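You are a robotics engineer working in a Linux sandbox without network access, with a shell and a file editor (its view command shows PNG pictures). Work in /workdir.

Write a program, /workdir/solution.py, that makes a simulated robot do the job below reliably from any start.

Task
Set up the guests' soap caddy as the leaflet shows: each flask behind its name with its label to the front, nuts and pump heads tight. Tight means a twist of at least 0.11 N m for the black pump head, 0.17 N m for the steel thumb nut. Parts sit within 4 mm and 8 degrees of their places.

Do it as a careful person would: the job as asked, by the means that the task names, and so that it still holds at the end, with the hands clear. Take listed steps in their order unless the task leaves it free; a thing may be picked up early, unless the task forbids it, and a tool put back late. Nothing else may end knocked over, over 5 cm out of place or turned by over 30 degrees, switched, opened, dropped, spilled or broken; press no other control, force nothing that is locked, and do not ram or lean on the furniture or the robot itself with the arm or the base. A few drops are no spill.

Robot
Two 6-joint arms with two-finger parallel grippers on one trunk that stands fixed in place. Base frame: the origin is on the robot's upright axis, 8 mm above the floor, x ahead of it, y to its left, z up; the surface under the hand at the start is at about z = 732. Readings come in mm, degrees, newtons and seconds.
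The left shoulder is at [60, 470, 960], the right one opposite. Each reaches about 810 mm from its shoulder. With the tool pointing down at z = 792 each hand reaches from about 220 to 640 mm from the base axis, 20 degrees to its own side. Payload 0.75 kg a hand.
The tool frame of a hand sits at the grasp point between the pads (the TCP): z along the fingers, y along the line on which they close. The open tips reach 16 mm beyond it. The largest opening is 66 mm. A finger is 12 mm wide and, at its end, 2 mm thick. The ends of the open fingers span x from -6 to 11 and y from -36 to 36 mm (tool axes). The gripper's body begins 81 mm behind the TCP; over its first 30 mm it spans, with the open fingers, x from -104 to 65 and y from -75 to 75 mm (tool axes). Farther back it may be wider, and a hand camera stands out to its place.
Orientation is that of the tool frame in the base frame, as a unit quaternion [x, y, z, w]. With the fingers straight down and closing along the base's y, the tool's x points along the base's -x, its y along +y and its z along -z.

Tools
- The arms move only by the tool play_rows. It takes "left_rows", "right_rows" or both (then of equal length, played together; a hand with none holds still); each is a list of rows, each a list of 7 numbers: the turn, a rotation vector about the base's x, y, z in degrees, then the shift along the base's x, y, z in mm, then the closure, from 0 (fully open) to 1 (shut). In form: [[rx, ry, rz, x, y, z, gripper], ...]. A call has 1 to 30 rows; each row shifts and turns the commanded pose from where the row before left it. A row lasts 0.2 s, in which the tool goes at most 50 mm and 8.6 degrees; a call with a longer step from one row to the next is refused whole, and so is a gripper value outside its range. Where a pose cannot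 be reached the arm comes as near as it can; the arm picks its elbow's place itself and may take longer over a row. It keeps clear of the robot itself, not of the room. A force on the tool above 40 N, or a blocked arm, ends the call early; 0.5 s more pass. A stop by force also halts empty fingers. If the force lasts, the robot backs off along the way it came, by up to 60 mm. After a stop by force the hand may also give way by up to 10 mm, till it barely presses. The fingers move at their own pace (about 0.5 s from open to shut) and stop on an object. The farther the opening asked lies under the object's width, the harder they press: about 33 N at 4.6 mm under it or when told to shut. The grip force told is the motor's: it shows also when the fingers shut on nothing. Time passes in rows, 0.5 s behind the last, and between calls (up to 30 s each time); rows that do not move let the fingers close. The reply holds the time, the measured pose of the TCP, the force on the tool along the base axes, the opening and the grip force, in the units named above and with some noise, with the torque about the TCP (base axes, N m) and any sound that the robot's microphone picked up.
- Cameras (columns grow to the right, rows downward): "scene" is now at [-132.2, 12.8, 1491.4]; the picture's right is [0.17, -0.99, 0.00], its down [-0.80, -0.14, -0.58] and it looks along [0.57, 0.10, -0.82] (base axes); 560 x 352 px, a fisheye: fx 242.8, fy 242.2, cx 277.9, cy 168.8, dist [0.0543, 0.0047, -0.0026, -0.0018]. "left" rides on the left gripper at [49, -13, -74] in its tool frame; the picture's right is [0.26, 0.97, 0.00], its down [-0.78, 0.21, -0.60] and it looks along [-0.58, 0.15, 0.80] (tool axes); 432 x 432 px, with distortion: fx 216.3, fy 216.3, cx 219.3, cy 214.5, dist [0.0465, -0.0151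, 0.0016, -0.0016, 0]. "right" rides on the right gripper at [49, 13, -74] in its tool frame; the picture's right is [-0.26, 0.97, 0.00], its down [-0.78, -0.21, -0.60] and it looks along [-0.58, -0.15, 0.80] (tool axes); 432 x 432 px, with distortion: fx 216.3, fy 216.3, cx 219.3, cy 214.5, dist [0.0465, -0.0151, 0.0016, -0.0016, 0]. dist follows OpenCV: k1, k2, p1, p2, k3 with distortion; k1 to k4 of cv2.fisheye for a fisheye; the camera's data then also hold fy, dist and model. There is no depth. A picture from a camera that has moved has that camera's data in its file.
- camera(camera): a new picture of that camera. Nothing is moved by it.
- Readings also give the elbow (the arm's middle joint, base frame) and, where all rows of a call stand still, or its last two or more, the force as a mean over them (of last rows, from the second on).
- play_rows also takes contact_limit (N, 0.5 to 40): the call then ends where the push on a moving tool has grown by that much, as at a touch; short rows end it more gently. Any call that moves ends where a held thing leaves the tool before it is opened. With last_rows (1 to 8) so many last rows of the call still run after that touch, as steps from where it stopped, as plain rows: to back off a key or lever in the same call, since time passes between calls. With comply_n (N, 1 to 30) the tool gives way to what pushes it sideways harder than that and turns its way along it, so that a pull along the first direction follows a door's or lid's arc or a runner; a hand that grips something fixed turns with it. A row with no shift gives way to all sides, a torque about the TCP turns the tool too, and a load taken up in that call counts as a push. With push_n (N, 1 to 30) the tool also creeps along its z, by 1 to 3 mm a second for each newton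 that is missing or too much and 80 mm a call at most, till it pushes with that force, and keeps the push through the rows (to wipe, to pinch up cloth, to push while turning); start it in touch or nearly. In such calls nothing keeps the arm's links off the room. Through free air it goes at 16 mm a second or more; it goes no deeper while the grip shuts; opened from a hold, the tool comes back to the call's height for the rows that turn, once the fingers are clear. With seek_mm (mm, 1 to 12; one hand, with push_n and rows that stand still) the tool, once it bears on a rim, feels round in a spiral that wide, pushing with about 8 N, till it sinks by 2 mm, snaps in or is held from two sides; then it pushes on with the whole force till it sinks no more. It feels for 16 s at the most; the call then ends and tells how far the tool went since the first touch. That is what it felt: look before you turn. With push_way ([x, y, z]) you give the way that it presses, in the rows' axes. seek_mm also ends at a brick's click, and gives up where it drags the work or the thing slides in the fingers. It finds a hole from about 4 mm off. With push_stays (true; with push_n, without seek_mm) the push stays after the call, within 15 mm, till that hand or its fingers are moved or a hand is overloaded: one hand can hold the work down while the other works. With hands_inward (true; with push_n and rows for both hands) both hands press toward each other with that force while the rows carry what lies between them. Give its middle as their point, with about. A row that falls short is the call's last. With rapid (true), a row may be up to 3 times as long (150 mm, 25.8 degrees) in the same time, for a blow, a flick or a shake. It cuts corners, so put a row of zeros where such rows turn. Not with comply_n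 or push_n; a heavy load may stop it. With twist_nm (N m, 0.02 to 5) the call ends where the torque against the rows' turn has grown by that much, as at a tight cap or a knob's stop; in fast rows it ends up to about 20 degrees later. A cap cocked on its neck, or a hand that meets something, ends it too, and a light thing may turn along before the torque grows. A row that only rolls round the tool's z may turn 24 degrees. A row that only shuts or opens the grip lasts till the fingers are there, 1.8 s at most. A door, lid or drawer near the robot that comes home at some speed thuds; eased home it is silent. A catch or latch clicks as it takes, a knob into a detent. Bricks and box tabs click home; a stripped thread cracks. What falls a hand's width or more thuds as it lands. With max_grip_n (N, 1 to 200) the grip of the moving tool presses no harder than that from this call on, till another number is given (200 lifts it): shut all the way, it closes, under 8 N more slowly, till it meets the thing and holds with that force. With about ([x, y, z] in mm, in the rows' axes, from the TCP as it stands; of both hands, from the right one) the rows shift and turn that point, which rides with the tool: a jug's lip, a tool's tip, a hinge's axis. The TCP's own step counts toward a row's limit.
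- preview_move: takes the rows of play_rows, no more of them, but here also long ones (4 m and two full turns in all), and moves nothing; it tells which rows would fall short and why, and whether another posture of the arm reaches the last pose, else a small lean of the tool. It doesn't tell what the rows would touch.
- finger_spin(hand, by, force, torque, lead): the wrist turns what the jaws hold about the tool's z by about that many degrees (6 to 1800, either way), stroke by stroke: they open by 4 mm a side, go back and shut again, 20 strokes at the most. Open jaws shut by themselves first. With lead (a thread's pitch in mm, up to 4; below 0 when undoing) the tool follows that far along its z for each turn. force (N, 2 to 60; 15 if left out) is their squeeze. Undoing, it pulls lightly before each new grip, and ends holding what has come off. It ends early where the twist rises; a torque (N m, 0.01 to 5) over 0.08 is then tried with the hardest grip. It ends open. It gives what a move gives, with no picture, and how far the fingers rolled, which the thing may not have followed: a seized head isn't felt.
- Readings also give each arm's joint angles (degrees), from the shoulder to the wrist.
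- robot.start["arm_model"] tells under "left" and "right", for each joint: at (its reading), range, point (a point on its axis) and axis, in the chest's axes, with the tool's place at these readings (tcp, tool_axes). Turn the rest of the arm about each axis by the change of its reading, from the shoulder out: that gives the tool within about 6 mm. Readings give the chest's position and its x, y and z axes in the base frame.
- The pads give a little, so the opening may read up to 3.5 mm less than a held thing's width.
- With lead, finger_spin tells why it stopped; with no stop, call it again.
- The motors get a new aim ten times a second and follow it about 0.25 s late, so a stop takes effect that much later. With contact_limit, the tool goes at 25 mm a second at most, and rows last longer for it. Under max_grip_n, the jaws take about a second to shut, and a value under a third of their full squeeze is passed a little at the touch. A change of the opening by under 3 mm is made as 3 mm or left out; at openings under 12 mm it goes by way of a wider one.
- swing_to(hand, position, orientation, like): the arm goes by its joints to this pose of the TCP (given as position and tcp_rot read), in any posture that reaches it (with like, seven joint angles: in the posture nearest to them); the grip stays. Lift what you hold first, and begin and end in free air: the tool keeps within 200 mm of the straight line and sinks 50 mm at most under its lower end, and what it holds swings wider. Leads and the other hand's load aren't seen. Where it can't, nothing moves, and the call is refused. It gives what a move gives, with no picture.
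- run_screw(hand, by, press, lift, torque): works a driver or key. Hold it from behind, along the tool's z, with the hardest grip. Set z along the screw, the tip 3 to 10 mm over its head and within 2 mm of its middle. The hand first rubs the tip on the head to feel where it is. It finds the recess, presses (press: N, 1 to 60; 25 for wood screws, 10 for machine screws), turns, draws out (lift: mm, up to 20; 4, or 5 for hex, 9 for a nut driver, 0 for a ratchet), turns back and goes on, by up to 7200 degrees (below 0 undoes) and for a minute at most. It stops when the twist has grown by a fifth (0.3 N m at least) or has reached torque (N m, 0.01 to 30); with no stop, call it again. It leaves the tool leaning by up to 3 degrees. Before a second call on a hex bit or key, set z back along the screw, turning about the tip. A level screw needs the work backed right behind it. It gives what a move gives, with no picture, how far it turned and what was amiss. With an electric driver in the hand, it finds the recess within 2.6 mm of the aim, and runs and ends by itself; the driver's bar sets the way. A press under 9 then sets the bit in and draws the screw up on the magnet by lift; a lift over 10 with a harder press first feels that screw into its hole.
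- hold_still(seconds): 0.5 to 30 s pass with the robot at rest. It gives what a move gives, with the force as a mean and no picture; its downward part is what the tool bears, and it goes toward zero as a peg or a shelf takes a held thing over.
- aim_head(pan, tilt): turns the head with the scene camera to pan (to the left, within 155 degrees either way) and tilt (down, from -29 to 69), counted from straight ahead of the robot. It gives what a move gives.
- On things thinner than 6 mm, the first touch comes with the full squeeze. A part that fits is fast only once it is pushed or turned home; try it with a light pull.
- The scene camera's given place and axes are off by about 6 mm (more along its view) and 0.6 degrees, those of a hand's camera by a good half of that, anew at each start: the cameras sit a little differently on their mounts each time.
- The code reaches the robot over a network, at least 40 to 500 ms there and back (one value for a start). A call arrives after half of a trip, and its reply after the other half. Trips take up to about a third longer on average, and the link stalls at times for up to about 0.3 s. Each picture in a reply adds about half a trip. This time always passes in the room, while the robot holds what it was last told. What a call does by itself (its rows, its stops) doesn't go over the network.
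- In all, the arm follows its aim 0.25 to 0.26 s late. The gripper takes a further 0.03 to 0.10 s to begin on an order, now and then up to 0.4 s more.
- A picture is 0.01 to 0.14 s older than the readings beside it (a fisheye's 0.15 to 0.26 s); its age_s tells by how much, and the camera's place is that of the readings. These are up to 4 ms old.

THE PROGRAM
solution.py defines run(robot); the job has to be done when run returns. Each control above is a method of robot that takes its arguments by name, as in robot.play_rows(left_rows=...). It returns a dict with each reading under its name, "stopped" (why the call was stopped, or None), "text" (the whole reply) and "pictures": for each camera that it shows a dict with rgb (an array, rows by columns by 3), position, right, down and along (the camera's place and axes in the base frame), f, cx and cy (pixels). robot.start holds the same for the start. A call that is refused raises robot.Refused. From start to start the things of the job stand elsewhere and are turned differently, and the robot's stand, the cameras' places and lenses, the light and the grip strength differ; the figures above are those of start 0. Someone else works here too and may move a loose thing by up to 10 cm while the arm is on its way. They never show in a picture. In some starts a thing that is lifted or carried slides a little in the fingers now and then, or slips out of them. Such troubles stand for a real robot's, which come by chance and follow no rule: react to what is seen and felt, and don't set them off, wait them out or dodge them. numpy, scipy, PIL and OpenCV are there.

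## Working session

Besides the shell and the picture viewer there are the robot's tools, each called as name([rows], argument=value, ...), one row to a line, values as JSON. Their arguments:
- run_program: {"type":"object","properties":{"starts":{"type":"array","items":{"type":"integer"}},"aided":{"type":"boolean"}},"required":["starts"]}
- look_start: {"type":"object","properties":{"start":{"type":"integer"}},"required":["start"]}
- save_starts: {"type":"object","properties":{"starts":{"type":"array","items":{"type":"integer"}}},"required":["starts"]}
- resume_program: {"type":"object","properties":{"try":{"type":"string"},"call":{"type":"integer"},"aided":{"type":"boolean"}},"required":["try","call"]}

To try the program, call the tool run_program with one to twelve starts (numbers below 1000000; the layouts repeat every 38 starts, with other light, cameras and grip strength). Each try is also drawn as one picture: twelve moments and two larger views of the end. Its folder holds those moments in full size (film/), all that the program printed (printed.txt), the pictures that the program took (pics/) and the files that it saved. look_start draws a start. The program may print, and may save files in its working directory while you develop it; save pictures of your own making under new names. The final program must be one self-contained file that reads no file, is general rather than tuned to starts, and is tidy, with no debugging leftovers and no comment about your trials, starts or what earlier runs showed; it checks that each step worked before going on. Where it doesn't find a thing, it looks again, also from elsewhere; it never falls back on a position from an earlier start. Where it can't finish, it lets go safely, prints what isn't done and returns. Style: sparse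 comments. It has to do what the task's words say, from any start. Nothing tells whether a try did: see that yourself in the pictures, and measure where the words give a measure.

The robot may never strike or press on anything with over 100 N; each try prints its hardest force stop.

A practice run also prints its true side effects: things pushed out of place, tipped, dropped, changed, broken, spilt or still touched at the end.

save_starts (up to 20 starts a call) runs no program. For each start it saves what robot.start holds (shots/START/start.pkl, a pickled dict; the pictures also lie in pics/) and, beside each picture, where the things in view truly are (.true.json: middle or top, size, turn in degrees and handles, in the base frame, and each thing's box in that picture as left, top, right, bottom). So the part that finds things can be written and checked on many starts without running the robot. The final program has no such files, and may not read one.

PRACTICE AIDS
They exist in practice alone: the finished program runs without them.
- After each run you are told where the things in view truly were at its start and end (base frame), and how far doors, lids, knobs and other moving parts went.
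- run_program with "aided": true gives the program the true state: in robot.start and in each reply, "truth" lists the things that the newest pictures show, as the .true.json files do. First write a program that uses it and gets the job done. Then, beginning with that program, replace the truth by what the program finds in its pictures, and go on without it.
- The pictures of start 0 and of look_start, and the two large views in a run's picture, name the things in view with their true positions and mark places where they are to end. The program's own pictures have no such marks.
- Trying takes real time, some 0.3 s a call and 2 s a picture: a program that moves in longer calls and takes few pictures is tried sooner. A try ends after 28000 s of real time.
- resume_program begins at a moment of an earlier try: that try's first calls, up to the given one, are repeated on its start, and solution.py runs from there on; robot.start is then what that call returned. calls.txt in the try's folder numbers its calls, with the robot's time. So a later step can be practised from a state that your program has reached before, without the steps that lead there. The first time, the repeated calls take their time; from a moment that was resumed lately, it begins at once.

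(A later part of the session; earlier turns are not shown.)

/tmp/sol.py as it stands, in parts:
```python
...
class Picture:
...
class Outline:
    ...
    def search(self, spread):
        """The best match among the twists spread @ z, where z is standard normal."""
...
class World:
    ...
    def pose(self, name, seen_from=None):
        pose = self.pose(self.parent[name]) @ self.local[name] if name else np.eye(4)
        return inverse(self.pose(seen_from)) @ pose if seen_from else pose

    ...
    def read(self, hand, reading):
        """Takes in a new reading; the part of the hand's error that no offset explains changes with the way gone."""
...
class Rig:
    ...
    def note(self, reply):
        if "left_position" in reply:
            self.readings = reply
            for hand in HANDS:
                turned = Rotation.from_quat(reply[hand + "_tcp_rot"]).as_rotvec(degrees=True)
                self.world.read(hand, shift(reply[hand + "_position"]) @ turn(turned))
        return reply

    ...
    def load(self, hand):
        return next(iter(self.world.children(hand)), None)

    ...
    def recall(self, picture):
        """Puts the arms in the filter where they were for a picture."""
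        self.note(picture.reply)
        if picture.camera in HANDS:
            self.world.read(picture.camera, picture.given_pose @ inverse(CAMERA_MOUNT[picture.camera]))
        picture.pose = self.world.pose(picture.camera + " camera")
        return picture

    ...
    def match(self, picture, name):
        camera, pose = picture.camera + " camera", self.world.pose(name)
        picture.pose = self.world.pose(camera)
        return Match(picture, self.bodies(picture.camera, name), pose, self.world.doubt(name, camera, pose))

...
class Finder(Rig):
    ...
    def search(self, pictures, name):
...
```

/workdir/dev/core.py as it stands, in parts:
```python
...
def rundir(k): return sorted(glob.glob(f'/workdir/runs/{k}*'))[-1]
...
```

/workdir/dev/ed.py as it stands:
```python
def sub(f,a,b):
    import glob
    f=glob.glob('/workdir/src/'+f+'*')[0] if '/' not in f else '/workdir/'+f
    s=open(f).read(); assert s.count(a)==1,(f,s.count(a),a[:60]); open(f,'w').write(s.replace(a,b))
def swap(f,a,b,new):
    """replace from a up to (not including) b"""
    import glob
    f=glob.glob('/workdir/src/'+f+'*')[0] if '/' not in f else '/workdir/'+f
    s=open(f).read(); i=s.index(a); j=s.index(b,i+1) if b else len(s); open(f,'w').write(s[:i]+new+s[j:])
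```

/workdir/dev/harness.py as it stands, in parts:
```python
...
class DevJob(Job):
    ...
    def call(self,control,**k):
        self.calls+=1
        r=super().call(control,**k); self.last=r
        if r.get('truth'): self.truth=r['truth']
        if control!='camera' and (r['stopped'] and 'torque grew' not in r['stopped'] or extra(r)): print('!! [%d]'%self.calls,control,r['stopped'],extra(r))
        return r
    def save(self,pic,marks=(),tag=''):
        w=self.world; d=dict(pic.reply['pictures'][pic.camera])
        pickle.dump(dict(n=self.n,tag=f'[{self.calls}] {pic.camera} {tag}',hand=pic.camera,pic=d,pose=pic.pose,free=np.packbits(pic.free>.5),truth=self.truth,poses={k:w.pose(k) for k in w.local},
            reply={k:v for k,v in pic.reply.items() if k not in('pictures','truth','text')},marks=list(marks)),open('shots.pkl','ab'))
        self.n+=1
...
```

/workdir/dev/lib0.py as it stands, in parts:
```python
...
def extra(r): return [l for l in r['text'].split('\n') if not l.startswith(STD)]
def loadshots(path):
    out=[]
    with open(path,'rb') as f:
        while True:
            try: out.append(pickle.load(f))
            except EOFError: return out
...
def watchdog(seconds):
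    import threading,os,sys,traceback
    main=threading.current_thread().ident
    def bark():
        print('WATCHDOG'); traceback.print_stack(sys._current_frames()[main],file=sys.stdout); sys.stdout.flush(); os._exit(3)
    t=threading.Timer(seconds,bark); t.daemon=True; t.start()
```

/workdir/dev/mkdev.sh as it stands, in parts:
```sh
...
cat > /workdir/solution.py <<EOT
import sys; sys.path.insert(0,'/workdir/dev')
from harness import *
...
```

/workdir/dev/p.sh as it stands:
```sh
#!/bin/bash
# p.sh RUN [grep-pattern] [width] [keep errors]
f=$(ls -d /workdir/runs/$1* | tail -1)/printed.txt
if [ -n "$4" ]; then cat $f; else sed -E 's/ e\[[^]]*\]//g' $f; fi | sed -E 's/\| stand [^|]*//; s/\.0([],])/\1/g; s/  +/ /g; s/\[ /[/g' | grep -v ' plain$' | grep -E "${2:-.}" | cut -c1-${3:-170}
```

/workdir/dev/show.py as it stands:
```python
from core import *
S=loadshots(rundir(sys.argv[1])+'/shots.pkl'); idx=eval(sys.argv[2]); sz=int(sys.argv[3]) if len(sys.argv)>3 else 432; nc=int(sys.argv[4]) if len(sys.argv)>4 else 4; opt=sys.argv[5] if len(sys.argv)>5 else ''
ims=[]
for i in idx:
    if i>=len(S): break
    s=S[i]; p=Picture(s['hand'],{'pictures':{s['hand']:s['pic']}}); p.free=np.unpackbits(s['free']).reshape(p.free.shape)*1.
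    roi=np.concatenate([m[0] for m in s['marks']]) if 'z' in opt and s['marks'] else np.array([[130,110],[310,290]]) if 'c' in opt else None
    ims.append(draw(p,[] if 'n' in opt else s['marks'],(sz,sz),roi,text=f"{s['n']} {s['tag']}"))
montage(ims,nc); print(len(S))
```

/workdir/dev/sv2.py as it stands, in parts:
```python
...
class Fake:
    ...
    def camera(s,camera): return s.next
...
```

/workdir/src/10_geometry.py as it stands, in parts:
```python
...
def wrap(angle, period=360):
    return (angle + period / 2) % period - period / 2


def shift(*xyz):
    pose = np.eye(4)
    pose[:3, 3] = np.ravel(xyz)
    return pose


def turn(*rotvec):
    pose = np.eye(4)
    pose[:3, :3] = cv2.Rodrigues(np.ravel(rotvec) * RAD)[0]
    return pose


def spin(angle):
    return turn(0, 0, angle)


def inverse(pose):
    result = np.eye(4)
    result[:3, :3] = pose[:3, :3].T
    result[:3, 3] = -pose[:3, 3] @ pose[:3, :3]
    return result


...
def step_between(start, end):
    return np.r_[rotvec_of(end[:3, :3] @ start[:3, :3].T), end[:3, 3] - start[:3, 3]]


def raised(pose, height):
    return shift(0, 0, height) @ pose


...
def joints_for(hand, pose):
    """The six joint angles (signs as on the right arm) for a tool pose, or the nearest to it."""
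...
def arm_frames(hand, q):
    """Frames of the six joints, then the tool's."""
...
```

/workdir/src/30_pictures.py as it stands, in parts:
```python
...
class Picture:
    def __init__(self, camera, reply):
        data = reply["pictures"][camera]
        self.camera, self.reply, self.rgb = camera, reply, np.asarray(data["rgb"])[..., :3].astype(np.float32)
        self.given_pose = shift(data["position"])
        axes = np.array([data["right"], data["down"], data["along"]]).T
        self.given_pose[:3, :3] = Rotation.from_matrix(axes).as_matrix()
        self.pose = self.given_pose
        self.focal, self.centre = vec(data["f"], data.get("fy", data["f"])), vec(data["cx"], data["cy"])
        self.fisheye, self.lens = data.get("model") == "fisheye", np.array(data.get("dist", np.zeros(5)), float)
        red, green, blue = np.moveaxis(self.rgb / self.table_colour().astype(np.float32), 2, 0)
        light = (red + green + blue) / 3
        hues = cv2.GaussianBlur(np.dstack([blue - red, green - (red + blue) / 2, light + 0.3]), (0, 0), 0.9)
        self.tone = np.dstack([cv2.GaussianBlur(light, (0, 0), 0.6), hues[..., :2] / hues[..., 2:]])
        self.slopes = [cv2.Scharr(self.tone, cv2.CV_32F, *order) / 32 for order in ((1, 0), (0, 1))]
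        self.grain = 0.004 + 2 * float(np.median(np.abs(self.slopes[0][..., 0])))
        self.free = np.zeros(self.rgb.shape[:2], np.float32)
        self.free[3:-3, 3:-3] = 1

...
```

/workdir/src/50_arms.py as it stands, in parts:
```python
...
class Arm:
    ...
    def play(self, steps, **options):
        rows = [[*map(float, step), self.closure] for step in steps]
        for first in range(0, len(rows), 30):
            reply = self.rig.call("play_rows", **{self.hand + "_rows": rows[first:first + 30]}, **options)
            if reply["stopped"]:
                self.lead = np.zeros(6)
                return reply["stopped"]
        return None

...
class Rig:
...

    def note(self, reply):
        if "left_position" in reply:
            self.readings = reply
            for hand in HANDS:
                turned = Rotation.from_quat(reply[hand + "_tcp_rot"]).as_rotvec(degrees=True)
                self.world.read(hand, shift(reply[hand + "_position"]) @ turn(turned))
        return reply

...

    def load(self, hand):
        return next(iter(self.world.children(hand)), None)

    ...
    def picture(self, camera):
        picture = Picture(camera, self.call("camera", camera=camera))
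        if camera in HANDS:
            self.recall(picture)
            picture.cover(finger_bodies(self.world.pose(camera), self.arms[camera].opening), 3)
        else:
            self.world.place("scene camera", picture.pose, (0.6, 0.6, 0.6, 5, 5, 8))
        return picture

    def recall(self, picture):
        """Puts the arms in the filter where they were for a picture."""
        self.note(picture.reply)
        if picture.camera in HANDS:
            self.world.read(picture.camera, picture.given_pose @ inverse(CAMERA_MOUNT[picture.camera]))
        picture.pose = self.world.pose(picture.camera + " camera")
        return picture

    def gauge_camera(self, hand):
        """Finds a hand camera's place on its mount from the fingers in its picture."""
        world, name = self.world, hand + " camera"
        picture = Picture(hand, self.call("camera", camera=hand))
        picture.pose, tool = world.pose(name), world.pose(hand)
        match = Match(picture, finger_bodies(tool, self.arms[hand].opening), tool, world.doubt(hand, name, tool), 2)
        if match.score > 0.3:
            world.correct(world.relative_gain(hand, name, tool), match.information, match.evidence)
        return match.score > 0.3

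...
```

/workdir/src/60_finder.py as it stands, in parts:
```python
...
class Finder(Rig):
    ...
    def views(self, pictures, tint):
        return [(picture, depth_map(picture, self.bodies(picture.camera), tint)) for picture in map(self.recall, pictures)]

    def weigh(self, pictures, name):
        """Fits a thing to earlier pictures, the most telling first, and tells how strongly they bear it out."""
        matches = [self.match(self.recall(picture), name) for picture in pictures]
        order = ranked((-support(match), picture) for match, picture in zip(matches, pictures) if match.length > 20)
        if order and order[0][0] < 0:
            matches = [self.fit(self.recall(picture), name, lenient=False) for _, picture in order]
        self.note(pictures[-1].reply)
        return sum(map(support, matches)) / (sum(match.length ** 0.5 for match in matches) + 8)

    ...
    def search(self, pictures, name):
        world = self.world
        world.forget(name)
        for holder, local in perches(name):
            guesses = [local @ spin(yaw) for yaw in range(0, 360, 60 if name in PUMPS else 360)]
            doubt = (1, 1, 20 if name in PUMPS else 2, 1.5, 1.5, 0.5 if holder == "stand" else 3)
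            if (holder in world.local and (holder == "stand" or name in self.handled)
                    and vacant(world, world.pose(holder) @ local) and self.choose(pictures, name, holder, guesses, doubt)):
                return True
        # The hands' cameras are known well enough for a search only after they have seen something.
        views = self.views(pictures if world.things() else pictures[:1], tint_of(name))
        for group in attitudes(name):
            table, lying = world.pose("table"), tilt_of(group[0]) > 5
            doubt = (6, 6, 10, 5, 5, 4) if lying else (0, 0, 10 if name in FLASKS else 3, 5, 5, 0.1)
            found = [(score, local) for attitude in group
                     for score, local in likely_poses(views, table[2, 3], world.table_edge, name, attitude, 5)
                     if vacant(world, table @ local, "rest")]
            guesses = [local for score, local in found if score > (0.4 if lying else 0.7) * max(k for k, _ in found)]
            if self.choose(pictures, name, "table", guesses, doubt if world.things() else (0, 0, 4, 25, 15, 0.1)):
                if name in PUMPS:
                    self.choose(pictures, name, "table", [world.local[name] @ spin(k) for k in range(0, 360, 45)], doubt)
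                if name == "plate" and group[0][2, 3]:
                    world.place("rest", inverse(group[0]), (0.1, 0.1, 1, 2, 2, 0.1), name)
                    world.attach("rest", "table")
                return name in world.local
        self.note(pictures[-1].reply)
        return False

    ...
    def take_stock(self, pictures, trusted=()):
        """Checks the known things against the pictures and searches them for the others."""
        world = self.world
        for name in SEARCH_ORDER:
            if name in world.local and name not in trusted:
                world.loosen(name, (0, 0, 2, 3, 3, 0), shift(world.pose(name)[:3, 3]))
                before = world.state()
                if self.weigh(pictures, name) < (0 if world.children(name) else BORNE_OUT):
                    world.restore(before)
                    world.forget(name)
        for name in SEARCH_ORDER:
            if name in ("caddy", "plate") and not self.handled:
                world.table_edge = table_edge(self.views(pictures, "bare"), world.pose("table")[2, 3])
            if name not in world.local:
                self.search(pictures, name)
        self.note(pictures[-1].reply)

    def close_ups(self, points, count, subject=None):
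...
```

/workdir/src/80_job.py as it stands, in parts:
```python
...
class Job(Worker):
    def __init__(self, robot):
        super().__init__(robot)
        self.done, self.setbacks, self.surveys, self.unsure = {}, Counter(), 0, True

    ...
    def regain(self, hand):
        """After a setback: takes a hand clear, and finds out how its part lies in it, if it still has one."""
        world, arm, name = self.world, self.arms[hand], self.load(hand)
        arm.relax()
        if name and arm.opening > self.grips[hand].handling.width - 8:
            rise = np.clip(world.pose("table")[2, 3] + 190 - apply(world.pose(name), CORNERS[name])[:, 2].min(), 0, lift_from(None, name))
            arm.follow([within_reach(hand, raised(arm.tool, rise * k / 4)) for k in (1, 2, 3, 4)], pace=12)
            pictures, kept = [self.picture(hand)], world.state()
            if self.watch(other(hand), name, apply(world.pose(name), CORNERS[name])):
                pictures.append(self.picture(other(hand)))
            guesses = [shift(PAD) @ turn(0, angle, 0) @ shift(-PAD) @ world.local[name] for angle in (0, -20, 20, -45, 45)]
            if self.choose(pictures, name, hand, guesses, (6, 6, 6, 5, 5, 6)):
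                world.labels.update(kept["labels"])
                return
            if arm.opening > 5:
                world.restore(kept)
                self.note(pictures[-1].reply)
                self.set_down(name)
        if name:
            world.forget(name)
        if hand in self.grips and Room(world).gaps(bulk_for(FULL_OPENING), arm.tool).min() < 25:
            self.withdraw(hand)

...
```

```bash
cd /workdir; dev/p.sh 038_start384 '==|lowered|down|left [a-z]+ ?[a-z]* \[|Setback|!!|stroke|\*\*' 150 | head -90
```

```text
** CHECKPOINT 7 t 12.2 cpu 1 recover
** CHECKPOINT 32 t 57.6 cpu 54 recovered
== [32] dish left lean 0 w1.5 to caddy cost 0.0 [0. -31.1 10. ] 180 True
!! [33] play_rows stopped in row 12 (right hand): the force on the tool passed its limit at 56 N (the readings are from after the stop); the commanded
Setback at the drip dish: stopped in row 12 (right hand): the force on the tool passed its limit at 56 N (the readings are from after the stop); the c
** CHECKPOINT 33 t 91.1 cpu 55 recover
** CHECKPOINT 59 t 136.9 cpu 60 recovered
== [59] dish left lean 0 w1.5 to caddy cost 0.0 [0. -31.1 10. ] 180 True
 [98] lowered dish [-0. 0. -0.3 1.1 0.2 0.7] [0, 0.2, 9.1] 2.1
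 [103] left dish [0.4 -3.4 180. 0.8 0.1 0.3]
** CHECKPOINT 103 t 209.8 cpu 63 done drip dish
== [103] orange flask left lean 30 w23 to caddy cost 0.6 [62. 25.2 10. ] 0 True
 [133] lowered orange flask [0.1 0.3 0.3 -2.6 0.7 21.3] [-1.3, 3.5, 0.2] 22.9
 [134] down orange flask [0.3 -0.4 0.1 1.8 1.2 -1.4] [1.6, -2.2, 8.1] 22.9
 [139] left orange flask [-0.2 1.1 0.3 -1.5 -0.2 -0.6]
** CHECKPOINT 139 t 275.3 cpu 65 done orange flask
== [139] pink flask left lean 20 w23 to caddy cost 0.2 [0. 25.2 10. ] 0 True
 [185] lowered pink flask [-0.1 -0.2 -0.2 -1.3 -0.5 23.7] [-1.4, 1, 1.9] 22.6
 [186] down pink flask [0.4 -0.1 -0. 1.8 1.8 -0.4] [-5.7, 6.9, 5] 22.6
 [191] left pink flask [-0.3 0.2 0.3 -0.8 0. -0.8]
** CHECKPOINT 191 t 365.9 cpu 68 done pink flask
== [191] teal flask left lean 0 w23 to caddy cost 0.0 [-62. 25.2 10. ] 0 True
 [225] lowered teal flask [-0.1 0. -0.1 0. 1.1 25.1] [0, -1.7, 3.1] 22.6
 [226] down teal flask [0.2 -0.2 -0. 0.5 0.9 -1.2] [5, -3.4, 12.1] 22.6
 [231] left teal flask [-0.1 0.6 0.2 -0.9 -0.2 -1.2]
** CHECKPOINT 231 t 430.9 cpu 71 done teal flask
== [231] plate left lean -10 w42 to caddy cost 0.1 [0. 25.2 131. ] 180 True
 [270] lowered plate [-0.2 0.3 0.1 -0.6 0.3 9.3] [0.9, -2.3, 0.9] 41.5
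 [271] down plate [0. -0.1 0.2 -0.8 0.4 -0.8] [4.5, -3.7, 11.7] 41.5
 [276] left plate [0.2 -1.2 179.9 -1.2 1. -0.6]
** CHECKPOINT 276 t 507.5 cpu 74 done lock plate
== [276] first nut right lean 45 w23 to caddy cost 1.3 [-112. 25.2 143. ] 60 True
 [308] lowered first nut [0. 0.2 0. -1.2 0.5 -0.8] [0.1, -1.6, 10] 22.9
 [310] stroke first nut r45 w22.9 53/52 sum 53 Tz 0.11 F [-4.6, -16.5, -0.1] pad [-5.1 -5.5 13.4]
 [321] stroke first nut l0 w22.9 242/242 sum 295 Tz 0.1 F [3.4, -2.4, 0.6] pad [-1.3 0.2 10.1]
 [332] stroke first nut l0 w22.6 242/242 sum 537 Tz 0.07 F [-0.2, 2.3, -1.6] pad [-2.2 0.4 7.8]
 [338] stroke first nut l0 w22.8 242/242 sum 780 Tz 0.02 F [6.3, -4.7, 1.1] pad [0.3 0.5 12.4]
 [347] stroke first nut l0 w22.8 242/242 sum 1021 Tz 0.04 F [6.1, -4.7, -0.3] pad [1.5 1.5 9.9]
 [353] stroke first nut l0 w22.8 242/242 sum 1264 Tz 0.06 F [5.7, -5.5, 0.4] pad [0.8 0.6 10.9]
 [359] stroke first nut l0 w22.8 242/242 sum 1506 Tz 0.02 F [2.4, -2.1, 0.1] pad [0.1 0.7 9.8]
 [368] stroke first nut l0 w22.6 242/242 sum 1748 Tz 0.04 F [3.3, -2.4, -0.1] pad [1.2 0.7 8.6]
 [376] stroke first nut l0 w22.8 242/242 sum 1990 Tz 0.06 F [1.9, -1.1, 0.9] pad [-0. 0.3 10.7]
 [381] stroke first nut l0 w22.8 200/242 sum 2190 STOP Tz -0.14 F [0.6, -1.4, -0.3] pad [-1.2 -0.8 9.8]
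 [388] stroke first nut l0 w22.8 FIRM 17/18 sum 2207 Tz 0.17 F [-5.5, 6.5, 2.7] pad [-0.8 -0.4 10.7]
 [396] stroke first nut l0 w23.1 4/242 sum 2211 STOP Tz -0.15 F [4.3, -2.3, 6.6] pad [0.5 0.5 10.5]
 [404] stroke first nut l0 w22.8 FIRM 18/18 sum 2229 Tz 0.17 F [-8.6, 9.1, 2] pad [-0.2 0.2 10. ]
 [411] stroke first nut l0 w23.0 8/242 sum 2236 STOP Tz -0.19 F [3.7, -0.6, 4.4] pad [-0.1 0.2 10.6]
 [419] stroke first nut l0 w22.8 FIRM 17/18 sum 2254 Tz 0.19 F [-1.8, 2.2, -0.7] pad [0.4 1.3 11.5]
 [426] stroke first nut l0 w23.2 4/242 sum 2258 STOP Tz -0.17 F [4.5, -2.8, 7.4] pad [-0.5 -0.9 10.9]
 [434] stroke first nut l0 w22.8 FIRM 17/18 sum 2275 Tz 0.14 F [-4.7, 4, -1] pad [-0.2 0.9 9.3]
 [438] left first nut [-0.4 0. 60. 0.7 0.2 -3.8]
** CHECKPOINT 438 t 891.9 cpu 82 done left thumb nut
== [438] second nut right lean 10 w23 to caddy cost 0.1 [112. 25.2 143. ] 150 True
 [483] lowered second nut [1. 0.6 0.2 -1.5 3.2 4.2] [-3.6, -2.8, 7.6] 22.6
 [485] lowered second nut [0.5 0.3 -0. -1. 4.1 -4.1] [-0.3, 0, 7.5] 22.3
 [487] stroke second nut r10 w22.2 68/68 sum 68 Tz 0.08 F [-7.2, -9.7, 0.9] pad [-0.2 -5.2 7.3]
Setback at the right thumb nut: the grip missed the second nut
** CHECKPOINT 492 t 991.1 cpu 86 recover
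** CHECKPOINT 520 t 1043.4 cpu 88 recovered
 [530] stroke second nut r10 w14.8 157/158 sum 225 Tz 0.02 F [-10.1, -10.6, -2.1] pad [3.2 -2.3 12.2]
!! [534] play_rows None ['heard: thud']
Setback at the right thumb nut: the grip missed the second nut
** CHECKPOINT 534 t 1088.3 cpu 89 recover
** CHECKPOINT 563 t 1146.4 cpu 95 recovered
Setback at the right thumb nut: the nut or its place is not to be seen
** CHECKPOINT 563 t 1146.4 cpu 95 recover
** CHECKPOINT 588 t 1194.2 cpu 101 recovered
Setback at the right thumb nut: the nut or its place is not to be seen
** CHECKPOINT 588 t 1194.2 cpu 101 recover
** CHECKPOINT 613 t 1243.1 cpu 108 recovered
Setback at the right thumb nut: the nut or its place is not to be seen
** CHECKPOINT 613 t 1243.1 cpu 108 recover
** CHECKPOINT 638 t 1293.3 cpu 113 recovered
Setback at the right thumb nut: the nut or its place is not to be seen
** CHECKPOINT 642 t 1304.2 cpu 113 end
```

```bash
cd /workdir; python3 - <<'EOF'
import sys; sys.path.insert(0,'dev')
from core import *
S=loadshots(rundir('038_start384')+'/shots.pkl')
print(S[3]['reply']); print({k:v for k,v in S[3]['pic'].items() if k!='rgb'})
EOF
sed -n 30,36p runs/038_start384/calls.txt | cut -c1-300; cat dev/t_find.py
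```

```text
{'stopped': None, 'taken': ''}
{'position': array([ 241.6,  104.2, 1152.5]), 'right': array([-0.1,  1. ,  0. ]), 'down': array([0.9, 0.1, 0.5]), 'along': array([ 0.5,  0.1, -0.9]), 'f': 216.3, 'cx': 219.3, 'cy': 214.5, 'fy': 216.3, 'dist': array([ 0., -0.,  0., -0.,  0.]), 'model': 'radial', 'age_s': 0.072}
30 53.2 s camera
31 57.6 s play_rows
32 57.8 s camera
33 91.1 s play_rows
34 92.5 s play_rows
35 94.0 s play_rows
36 97.6 s play_rows
from t_det import *
class F(Worker):
    def tried(self,name,v):
        e=err(self.P,name,self.world.pose(name)); self.out.append((v,e))
def setup(s,skip=('v1',),cls=F):
    st,L,T=load(s); f=Fake(st); rig=cls(f); rig.P=T2P(T); pics=[]; rig.T=T
    for tag,c,r in L:
        f.next=r
        if tag=='v0': rig.gauge_camera(c)
        if tag not in skip: pics.append(rig.picture(c))
    return rig,pics
class G(F):
    def search(rig,pics,name):
        rig.out=[]; ok=super().search(pics,name); w=rig.world
        if not rig.out: return ok
        v,e=max(rig.out,key=lambda k:k[0]); others=[k[0] for k in rig.out if abs(k[1][0]-e[0])>10 or abs(k[1][2]-e[2])>15]; x=''
        if ok and name!='caddy':
            p=rig.P['caddy']@w.pose(name,'caddy'); e=err(rig.P,name,p)
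            if name in FLASKS: e[2]=wrap(yaw_of(p)-yaw_of(rig.P[name])); x=f' L{w.labels[name][0]-w.labels[name][1:].max():.1f}'
            if tilt_of(p)>30: t=[t for t in rig.T if t['tilt'] and 'pump' in t['name']][0]; x=f' LYING {apply(p,(0,-7,-25))-t["centre"]} {tilt_of(p)-t["tilt"]:.0f} {wrap(yaw_of(p)-t["yaw"]):.0f}'; e*=0
        rig.txt.append(f'{name[:2] if name in FLASKS else kind(name)[:2]} {v*100:.0f}'+(f'/{max(others)*100:.0f}' if others else '')+('' if ok else ' NO')+x+(f' e{e[0]:.0f},{e[2]:.0f}' if e[0]>(14 if name=='caddy' else 6) or abs(e[2])>5 else ''))
        return ok
if __name__=='__main__':
  for s in eval(sys.argv[1]):
    rig,pics=setup(s,cls=G); rig.txt=[]; t0=time.time(); rig.take_stock(pics)
    print(s,'|'.join(rig.txt),f'{time.time()-t0:.0f}s',flush=True)
    pickle.dump(rig.world.state(),open(DIRS[s]+'/found.pkl','wb'))
```

```bash
cd /workdir; dev/p.sh 038_start384 . 220 e | awk '/CHECKPOINT 438/,/CHECKPOINT 492/'; grep -l seek -r src_old* dev/*.py runs/*/printed.txt | head; sed -n 476,487p runs/038_start384/calls.txt | tr '\n' ';'
```

```text
** CHECKPOINT 438 t 891.9 cpu 82 done left thumb nut
== [438] second nut right lean 10 w23 to caddy cost 0.1 [112. 25.2 143. ] 150 True
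#102 [442] right stand 0.84/130/2.4 | second 0.55/202/1.2 e[102.3 4. 4.9 -2.3]
#103 [444] right stand 0.84/90/1.9 | second 0.55/200/1.4 e[102. 3.8 4.8 -2.3]
#104 [448] right stand 0.73/78/0.6 | second 0.54/234/1.0 e[101.2 3.5 4.7 -2.3]
#105 [456] right stand 0.84/77/0.1 | second 0.60/153/0.9 e[101.6 4.3 3.2 -3.6]
#106 [460] right plate 0.75/474/1.7 | pink f 0.69/168/3.5 | orange 0.65/345/2.9 | caddy 0.40/735/3.1 e[0.8 2.9 4.9 -2. ] | second 0.80/165/4.7 e[101.4 1.7 3.5 -0.6]
#107 [461] left plate 0.76/306/1.9 | pink f 0.81/84/2.7 | orange 0.66/150/1.5 | second 0.21/20/0.3 e[101.5 1.6 3.4 -0.5]
#108 [466] right plate 0.75/451/2.8 | pink f 0.72/130/2.3 | orange 0.64/351/2.6 | caddy 0.40/765/2.7 e[0.8 2.9 4.9 -1.9] | second 0.76/165/0.9 e[101.6 1.2 3.3 -0.8]
#109 [467] left plate 0.74/309/0.9 | pink f 0.82/82/1.1 | orange 0.67/147/1.5 | second 0.21/12/0.4 e[101.6 1.2 3.3 -0.7]
#110 [476] right plate 0.75/438/1.5 | pink f 0.72/123/2.5 | orange 0.63/344/2.4 | caddy 0.40/760/2.6 e[0.7 2.9 4.8 -1.9] | second 0.76/165/0.5 e[101.9 2.1 3.1 -1.2]
#111 [477] left plate 0.73/309/0.7 | pink f 0.83/81/0.5 | orange 0.66/150/1.4 | second 0.15/14/0.3 e[101.9 2.1 3.1 -1.2]
 [483] lowered second nut [1. 0.6 0.2 -1.5 3.2 4.2] [-3.6, -2.8, 7.6] 22.6
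 [485] lowered second nut [0.5 0.3 -0. -1. 4.1 -4.1] [-0.3, 0, 7.5] 22.3
 [487] stroke second nut r10 w22.2 68/68 sum 68 Tz 0.08 F [-7.2, -9.7, 0.9] pad [-0.2 -5.2 7.3]
#112 [490] right second 0.26/176/3.0 | plate 0.71/608/1.7 e[-179.8 3.6 4.2 -2.3]
Setback at the right thumb nut: the grip missed the second nut
** CHECKPOINT 492 t 991.1 cpu 86 recover
476 952.7 s camera;477 953.5 s camera;478 955.1 s play_rows;479 956.5 s play_rows;480 957.9 s play_rows;481 959.5 s play_rows;482 960.9 s play_rows;483 964.7 s play_rows;484 970.7 s play_rows;485 972.4 s play_rows;486 977.3 s play_rows;487 980.3 s play_rows;
```

```bash
cd /workdir; dev/p.sh 038_start380 '==|lowered|down|left [a-z]+ ?[a-z]* \[|Setback|!!|stroke' 130 | head -70
```

```text
== [32] dish left lean 0 w1.5 to table cost 9.2 [330. 160. 0.] -135 False
 [51] lowered dish [-0.5 -0.6 -0.1 2.3 -2. 2. ] [-4.2, 2.3, 15.5] 2.2
== [55] dish right lean 45 w1.5 to caddy cost 6.0 [0. -31.1 10. ] 180 True
 [86] lowered dish [-0.1 -0.6 -0.2 1.7 -3.4 3.5] [-12.4, -7.5, 6.5] 2.2
 [88] lowered dish [0.3 -1.4 -0.4 4.6 -5.2 3.2] [-11.1, -7.6, 7.9] 2.2
 [90] lowered dish [0.4 -2.2 -0.6 7. -8.3 3. ] [-11.8, -8.3, 7.4] 2.2
Setback at the drip dish: the dish does not go into its place
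== [97] dish right lean 45 w1.5 to caddy cost 4.8 [0. -31.1 10. ] 180 True
 [126] lowered dish [0.7 0.5 -0.4 0.1 0. -1. ] [-8.4, -5.2, 3.2] 2.2
 [131] left dish [0.5 0. -179.8 5.3 4.1 3.5]
Setback at the drip dish: the dish does not sit right
== [160] dish right lean 38 w1.5 to table cost 23.1 [570. -480. 0.] 90 False
!! [179] play_rows stopped in row 2 (right hand): the force on the tool passed its limit at 40 N (the readings are from after the 
Setback at the drip dish: the dish did not come along
== [189] dish right lean 38 w1.5 to table cost 5.2 [570. -440. 0.] 45 False
 [196] lowered dish [0.1 0.1 -0.1 -1.2 1. -3.9] [2, 0.2, 2.1] 0.0
== [200] dish right lean 45 w1.5 to caddy cost 6.5 [0. -31.1 10. ] 0 True
Setback at the drip dish: the dish is not where it was
== [230] dish right lean 45 w1.5 to caddy cost 11.6 [0. -31.1 10. ] 0 True
 [270] lowered dish [-0.5 -0.5 0. 4.8 -2.6 4.4] [-2.3, -1.1, 2.6] 2.2
 [272] lowered dish [-0.5 -1.6 -0.7 8.2 -5.2 4.2] [-3.9, -3.3, 4.3] 2.2
 [274] lowered dish [-0.5 -3.1 -1.2 13. -8.1 4. ] [-5.7, -3.7, 6] 2.2
Setback at the drip dish: the dish does not go into its place
== [281] dish right lean 45 w1.5 to caddy cost 6.5 [0. -31.1 10. ] 0 True
 [309] lowered dish [0.3 -0.2 -0. -0.8 0.2 -1.2] [-11.5, -7.3, 5.3] 2.2
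 [314] left dish [0.9 -0.5 0.2 0.9 0.3 -1.3]
== [314] teal flask left lean 38 w23 to caddy cost 0.9 [-62. 25.2 10. ] 0 True
 [362] lowered teal flask [-0.8 1.2 0.3 -6.2 -5.9 34.3] [5.9, -6.6, 11.5] 22.3
 [364] lowered teal flask [-2.8 3. 0.1 -14.9 -15.1 35.3] [7.1, -7.4, 14.3] 22.3
 [366] lowered teal flask [-4.7 4.7 0.1 -23.8 -24. 36.3] [1, -1.7, 9.7] 22.3
Setback at the teal flask: the teal flask does not go into its place
== [374] teal flask left lean 38 w23 to table cost 5.1 [410. -80. 0.] 90 False
 [380] lowered teal flask [-0.3 -0.6 -0.2 3.2 -1.9 1. ] [-1.5, 2.3, 6.4] 22.3
== [384] teal flask right lean 20 w23 to caddy cost 0.2 [-62. 25.2 10. ] 0 True
 [428] lowered teal flask [-0.2 -1.2 -0.3 4.4 -3.6 32.2] [-5.9, -4.9, 5.6] 22.3
 [430] lowered teal flask [0.1 -1.2 -0. 3.1 -8.5 27.3] [11.2, 7.1, 0.2] 22.3
 [431] down teal flask [-0.8 -0.8 0. 3. -7.3 -0.6] [3.9, 1.1, 2.2] 22.3
 [436] left teal flask [-1.7 0.5 -0. -0.2 -3.5 -1.3]
== [436] pink flask left lean 30 w23 to caddy cost 0.6 [0. 25.2 10. ] 0 True
 [477] lowered pink flask [-0.6 0.6 0.4 -1.9 -0.6 25.2] [-1.2, -0.3, 1.8] 22.3
 [478] down pink flask [-0.2 0.7 0.5 -1.9 -1. -0.4] [1, -1.7, 7.5] 22.3
 [483] left pink flask [1. -0.3 -1.7 0.6 1.2 -1.4]
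== [483] orange flask left lean 0 w23 to table cost 3.1 [490. 200. 0.] 0 False
 [504] lowered orange flask [-0.5 -0.5 0.4 3. -0.4 -0.4] [2.9, -2.3, 6.7] 22.3
== [508] orange flask left lean 20 w23 to caddy cost 0.5 [62. 25.2 10. ] 0 True
 [543] lowered orange flask [0. -0.1 0.1 0.1 -1.9 27.5] [3.9, -3.8, 4] 23.0
 [544] down orange flask [-0.2 -0.1 0.1 0.1 -1.2 -0.2] [3.2, -2.7, 3.1] 23.0
 [549] left orange flask [1.1 -0.5 0.3 1.1 0.4 -2.3]
== [549] plate right lean 30 w42 to caddy cost 2.9 [0. 25.2 131. ] 0 True
 [591] lowered plate [-0.1 -0.7 -0.1 -1. -0.3 13.6] [6.9, 6, 4.5] 41.4
 [592] down plate [0. -0.2 -0.2 -0.5 -0.3 -0.5] [-3.7, -3.9, 2.1] 41.4
 [597] left plate [0.8 0.4 -0.5 -0. -0.7 -1.1]
== [597] second nut right lean 0 w23 to table cost 3.1 [370. 0. 0.] 0 False
Setback at the right thumb nut: the second nut is not where it was
== [627] second nut left lean 38 w23 to caddy cost 1.3 [112. 25.2 143. ] 0 True
Setback at the right thumb nut: the second nut is not where it was
== [656] second nut right lean 10 w23 to caddy cost 0.1 [-112. 25.2 143. ] 0 True
 [689] lowered second nut [-0.3 -0.2 0. 0. -0.2 -0.9] [-1.8, -1.9, 5.7] 22.7
 [691] stroke second nut r10 w22.7 119/120 sum 119 Tz 0.08 F [-12, -11.3, 0.6] pad [0.4 0.6 10. ]
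 [705] stroke second nut r0 w22.3 242/242 sum 362 Tz 0.1 F [10.5, 9.1, -0.3] pad [0.3 0.1 7.2]
 [712] stroke second nut r0 w22.7 242/242 sum 604 Tz 0.07 F [13.6, 9.9, 0.3] pad [0.5 0.2 10.5]
 [721] stroke second nut r0 w22.7 242/242 sum 847 Tz 0.06 F [-2.1, -2.4, -0.1] pad [0.7 0.6 10.5]
 [730] stroke second nut r0 w22.7 242/242 sum 1089 Tz 0.08 F [11.1, 11.1, -1] pad [0.8 0.4 9.8]
 [739] stroke second nut r0 w22.7 243/242 sum 1331 Tz 0.03 F [14.1, 11.6, -0.9] pad [0.5 -0.2 10.2]
 [745] stroke second nut r0 w22.7 242/242 sum 1573 Tz 0.05 F [12.8, 11.6, 0.2] pad [0.6 -0.1 10. ]
 [756] stroke second nut r0 w22.7 242/242 sum 1815 Tz 0.07 F [11.7, 10.7, -0.7] pad [1.2 1.1 9.6]
 [762] stroke second nut r0 w22.7 242/242 sum 2058 Tz 0.09 F [11.8, 8.5, -1.1] pad [0.3 0.8 7.7]
 [770] stroke second nut r0 w22.7 128/242 sum 2186 STOP Tz -0.16 F [1, 1.5, 1.2] pad [0.5 -0.9 10. ]
 [777] stroke second nut r0 w22.7 FIRM 11/18 sum 2197 STOP Tz -0.11 F [-2.9, -2.9, 3.7] pad [-0.1 0.4 7.5]
 [783] stroke second nut r0 w22.7 FIRM 9/18 sum 2206 STOP Tz -0.16 F [-4.8, -3.8, 0.2] pad [-0.6 -0.8 12.8]
```

```bash
cd /workdir; python3 - <<'EOF'
import sys; sys.path.insert(0,'dev')
from core import *
for run,lo,hi in (('038_start384',366,440),('038_start380',750,790)):
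  S=loadshots(rundir(run)+'/shots.pkl')
  for s in S:
    c=int(s['tag'][1:s['tag'].index(']')])
    if lo<=c<=hi: print(c,[(t['centre'],t['yaw'],t['tilt']) for t in s['truth'] if 'nut' in t['name'] and t['centre'][2]>800])
print([t for t in S[-20]['truth'] if 'nut' in t['name']][0])
EOF
grep -E "FIRM|STOP" runs/030*/printed.txt runs/029*/printed.txt | cut -d: -f2 | cut -c1-100
```

```text
384 [([407.0, 123.0, 894.0], -152.0, 0)]
399 [([407.0, 124.0, 894.0], -152.0, 0)]
407 [([407.0, 124.0, 894.0], -152.0, 0)]
414 [([407.0, 124.0, 894.0], -152.0, 0)]
429 [([407.0, 124.0, 894.0], -152.0, 0)]
437 [([407.0, 124.0, 894.0], -152.0, 0)]
438 [([407.0, 124.0, 894.0], -152.0, 0)]
773 [([485.0, -105.0, 876.0], -53.0, 0)]
780 [([485.0, -105.0, 876.0], -54.0, 0)]
786 [([485.0, -105.0, 876.0], -55.0, 0)]
787 [([485.0, -105.0, 876.0], -55.0, 0)]
790 []
{'name': 'steel thumb nut', 'centre': [485.0, -104.0, 877.0], 'size': [24.0, 24.0, 16.0], 'yaw': -177.0, 'tilt': 0, 'foot_top_z': [870.0, 885.0]}
  [368] stroke first nut l0 w22.3  240/242 sum 2185 STOP Tz -0.09 F [2.2, -2.8, 0.1] pad [4.7 0.9 8.
  [375] stroke first nut l0 w22.9 FIRM 27/28 sum 2211  Tz 0.16 F [-8.4, 6.8, 4.4] pad [ 1.   1.5 11.
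  [382] stroke first nut l0 w22.9  2/242 sum 2214 STOP Tz -0.19 F [6.0, -3.6, 6.8] pad [ 0.3  0.9 10
  [390] stroke first nut l0 w22.7 FIRM 3/28 sum 2217 STOP Tz -0.17 F [0.7, -0.1, 0.7] pad [-0.2  0.2
  [396] stroke first nut l0 w22.9 FIRM 2/28 sum 2219 STOP Tz -0.2 F [2.7, -2.9, 2.6] pad [-0.4  0.1 
  [511] stroke second nut r0 w22.7  200/242 sum 2183 STOP Tz -0.21 F [-5.3, -4.7, 0.4] pad [-0.   1.
  [517] stroke second nut r0 w22.9 FIRM 1/28 sum 2184 STOP Tz -0.22 F [-0.7, 1.2, -0.7] pad [-0.9  1
  [524] stroke second nut r0 w22.7 FIRM 22/28 sum 2206 STOP Tz -0.24 F [5.4, 5.9, 3.6] pad [-0.6  0.
  [630] stroke first pump l0 w30.8  5/240 sum 721 STOP Tz -0.12 F [-3.2, 3.8, -0.2] pad [-0.6 -0.4 1
  [641] stroke first pump l0 w30.4 FIRM 6/28 sum 727 STOP Tz -0.01 F [-1.7, 2.4, 0.5] pad [-0.3  0.5
  [652] stroke first pump l0 w30.4 FIRM 1/28 sum 728 STOP Tz -0.02 F [-1.7, 1.8, -0.6] pad [-0.5 -0.
  [771] stroke second pump r30 w30.8  79/112 sum 723 STOP Tz -0.06 F [4.6, 7.6, 5.9] pad [ 0.2  1.2 
  [781] stroke second pump r38 w30.8 FIRM 2/28 sum 725 STOP Tz -0.13 F [-12.4, -9.2, -4.0] pad [ 0.6
  [793] stroke second pump r38 w31.1 FIRM 0/28 sum 725 STOP Tz -0.07 F [-8.4, -7.4, -4.0] pad [-0.1 
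  [875] stroke third pump r10 w30.8  119/135 sum 726 STOP Tz -0.05 F [5.9, 7.1, 2.9] pad [ 0.3  0.9 
  [885] stroke third pump r30 w30.6 FIRM 1/28 sum 728 STOP Tz 0.01 F [-5.2, -3.8, -0.7] pad [ 0.  -1
  [896] stroke third pump r30 w30.6 FIRM 1/28 sum 729 STOP Tz -0.12 F [-7.4, -5.3, -0.5] pad [ 0.2 -
  [375] stroke first nut l0 w22.9  226/242 sum 2173 STOP Tz -0.16 F [-0.6, -0.4, 4.4] pad [-1.   0.3
    print(f'  [{self.calls}] stroke {name} {h[0]}{g.lean} w{r[h+"_grip_width"]} {"FIRM"*firmly} {tur
```

```bash
cd /workdir; cat > /tmp/e.py <<'EOF'
import sys; sys.path.insert(0,'/workdir/dev')
from ed import *
sub('30','''    def __init__(self, camera, reply):
        data = reply["pictures"][camera]
        self.camera, self.reply, self.rgb = camera, reply, np''','''    def __init__(self, camera, data, readings):
        self.camera, self.readings, self.rgb = camera, readings, np''')
swap('50','    def note(self, reply):','    def load(self','''    def note(self, readings):
        self.readings = readings
        for hand in HANDS:
            turned = Rotation.from_quat(readings[hand + "_tcp_rot"]).as_rotvec(degrees=True)
            self.world.read(hand, shift(readings[hand + "_position"]) @ turn(turned))

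    def call(self, control, **arguments):
        self.note(getattr(self.robot, control)(**arguments))
        return self.readings["stopped"]

    def snap(self, camera):
        return Picture(camera, self.robot.camera(camera=camera)["pictures"][camera], self.readings)

''')
sub('50','''        picture = Picture(camera, self.call("camera", camera=camera))
        if camera in HANDS:
            self.recall(picture)
''','''        picture = self.snap(camera)
        if camera in HANDS:
            self.align(picture)
''')
swap('50','    def recall(self, picture):','    def gauge_camera','''    def align(self, picture):
        if picture.camera in HANDS:
            self.world.read(picture.camera, picture.given_pose @ inverse(CAMERA_MOUNT[picture.camera]))
        picture.pose = self.world.pose(picture.camera + " camera")

    def recalled(self, pictures):
        """Goes through earlier pictures, with the arms in the filter put where they were for each."""
        latest = self.readings
        for picture in pictures:
            self.note(picture.readings)
            self.align(picture)
            yield picture
        self.note(latest)

''')
sub('50','Picture(hand, self.call("camera", camera=hand))','self.snap(hand)')
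sub('50','''            reply = self.rig.call("play_rows", **{self.hand + "_rows": rows[first:first + 30]}, **options)
            if reply["stopped"]:
                self.lead = np.zeros(6)
                return reply["stopped"]''','''            stopped = self.rig.call("play_rows", **{self.hand + "_rows": rows[first:first + 30]}, **options)
            if stopped:
                self.lead = np.zeros(6)
                return stopped''')
sub('60','map(self.recall, pictures)','self.recalled(pictures)')
sub('60','[self.match(self.recall(picture), name) for picture in pictures]','[self.match(picture, name) for picture in self.recalled(pictures)]')
sub('60','''[self.fit(self.recall(picture), name, lenient=False) for _, picture in order]
        self.note(pictures[-1].reply)
''','''[self.fit(picture, name, lenient=False) for picture in self.recalled(k for _, k in order)]
''')
sub('60','''                return name in world.local
        self.note(pictures[-1].reply)
''','''                return name in world.local
''')
sub('60','''                self.search(pictures, name)
        self.note(pictures[-1].reply)
''','''                self.search(pictures, name)
''')
sub('80','''                self.note(pictures[-1].reply)
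''','')
sub('dev/harness.py','''        r=super().call(control,**k); self.last=r
        if r.get('truth'): self.truth=r['truth']
        if control!='camera' and (r['stopped'] and 'torque grew' not in r['stopped'] or extra(r)): print('!! [%d]'%self.calls,control,r['stopped'],extra(r))
        return r
''','''        super().call(control,**k); r=self.readings
        if r.get('truth'): self.truth=r['truth']
        pickle.dump((self.calls,control,k,{a:b for a,b in r.items() if a not in('pictures','text')},{h:self.world.pose(h) for h in HANDS}),open('calls.pkl','ab'))
        if r['stopped'] and 'torque grew' not in r['stopped'] or extra(r): print('!! [%d]'%self.calls,control,r['stopped'],extra(r))
        return r['stopped']
    def snap(self,camera):
        self.calls+=1; r=self.robot.camera(camera=camera); self.last=r['pictures'][camera]
        if r.get('truth'): self.truth=r['truth']
        return Picture(camera,self.last,self.readings)
''')
sub('dev/harness.py',"dict(pic.reply['pictures'][pic.camera])","dict(self.last)")
sub('dev/harness.py',"pic.reply.items()","pic.readings.items()")
sub('dev/show.py',"Picture(s['hand'],{'pictures':{s['hand']:s['pic']}})","Picture(s['hand'],s['pic'],None)")
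EOF
python3 /tmp/e.py; grep -n "reply" src/*.py
cat > solution.py <<'EOF'
import sys; sys.path.insert(0,'/workdir/dev')
from harness import *
def run(robot):
    watchdog(900); job=DevJob(robot); w=job.world; rng=np.random.default_rng(0)
    cmd={h:w.reading[h].copy() for h in HANDS}; log=[]
    def go(Q,tag):
        rows={}; n=max(int(np.abs(wrap(Q[h]-joints_for(h,cmd[h]))).max()/3)+2 for h in HANDS)
        for h in HANDS:
            R=[]
            for q in np.linspace(joints_for(h,cmd[h]),Q[h],n+1)[1:]:
                p=arm_frames(h,q)[-1]; R.append([*map(float,step_between(cmd[h],p)),0.]); cmd[h]=p
            rows[h]=R+[[0.]*7]*2
        for i in range(0,n+2,30): job.call('play_rows',**{h+'_rows':rows[h][i:i+30] for h in HANDS})
        log.append((tag,{h:(joints_for(h,cmd[h]),job.arms[h].joints,job.readings[h+'_joint angles']) for h in HANDS}))
    go({h:joints_for(h,cmd[h]) for h in HANDS},'start')
    go({h:joints_for(h,raised(cmd[h],1060-cmd[h][2,3])) for h in HANDS},'up')
    for x,y,z,lean in ((300,300,1020,0),(420,230,960,0),(600,200,950,45),(330,250,930,30)):
        Q={h:joints_for(h,shift(x,y*SIDE[h],z)@spin(-20*SIDE[h])@turn(0,-lean,0)@DOWNWARD) for h in HANDS}
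        go({h:Q[h]-3 for h in HANDS},'to')
        for s in (1,-1): go({h:Q[h]+s*vec(2,2.5,2,2,2,2)-vec(0,1.5,0,0,0,0) for h in HANDS},s)
        for k in range(1,13) if x in(420,600) else (): go({h:Q[h]-vec(2,4,2,2,2,2)+k*vec(.07,.35,.14,.07,.1,.07) for h in HANDS},'fine')
    pickle.dump(log,open('fr.pkl','wb'))
EOF
```

```text
(no output)
```

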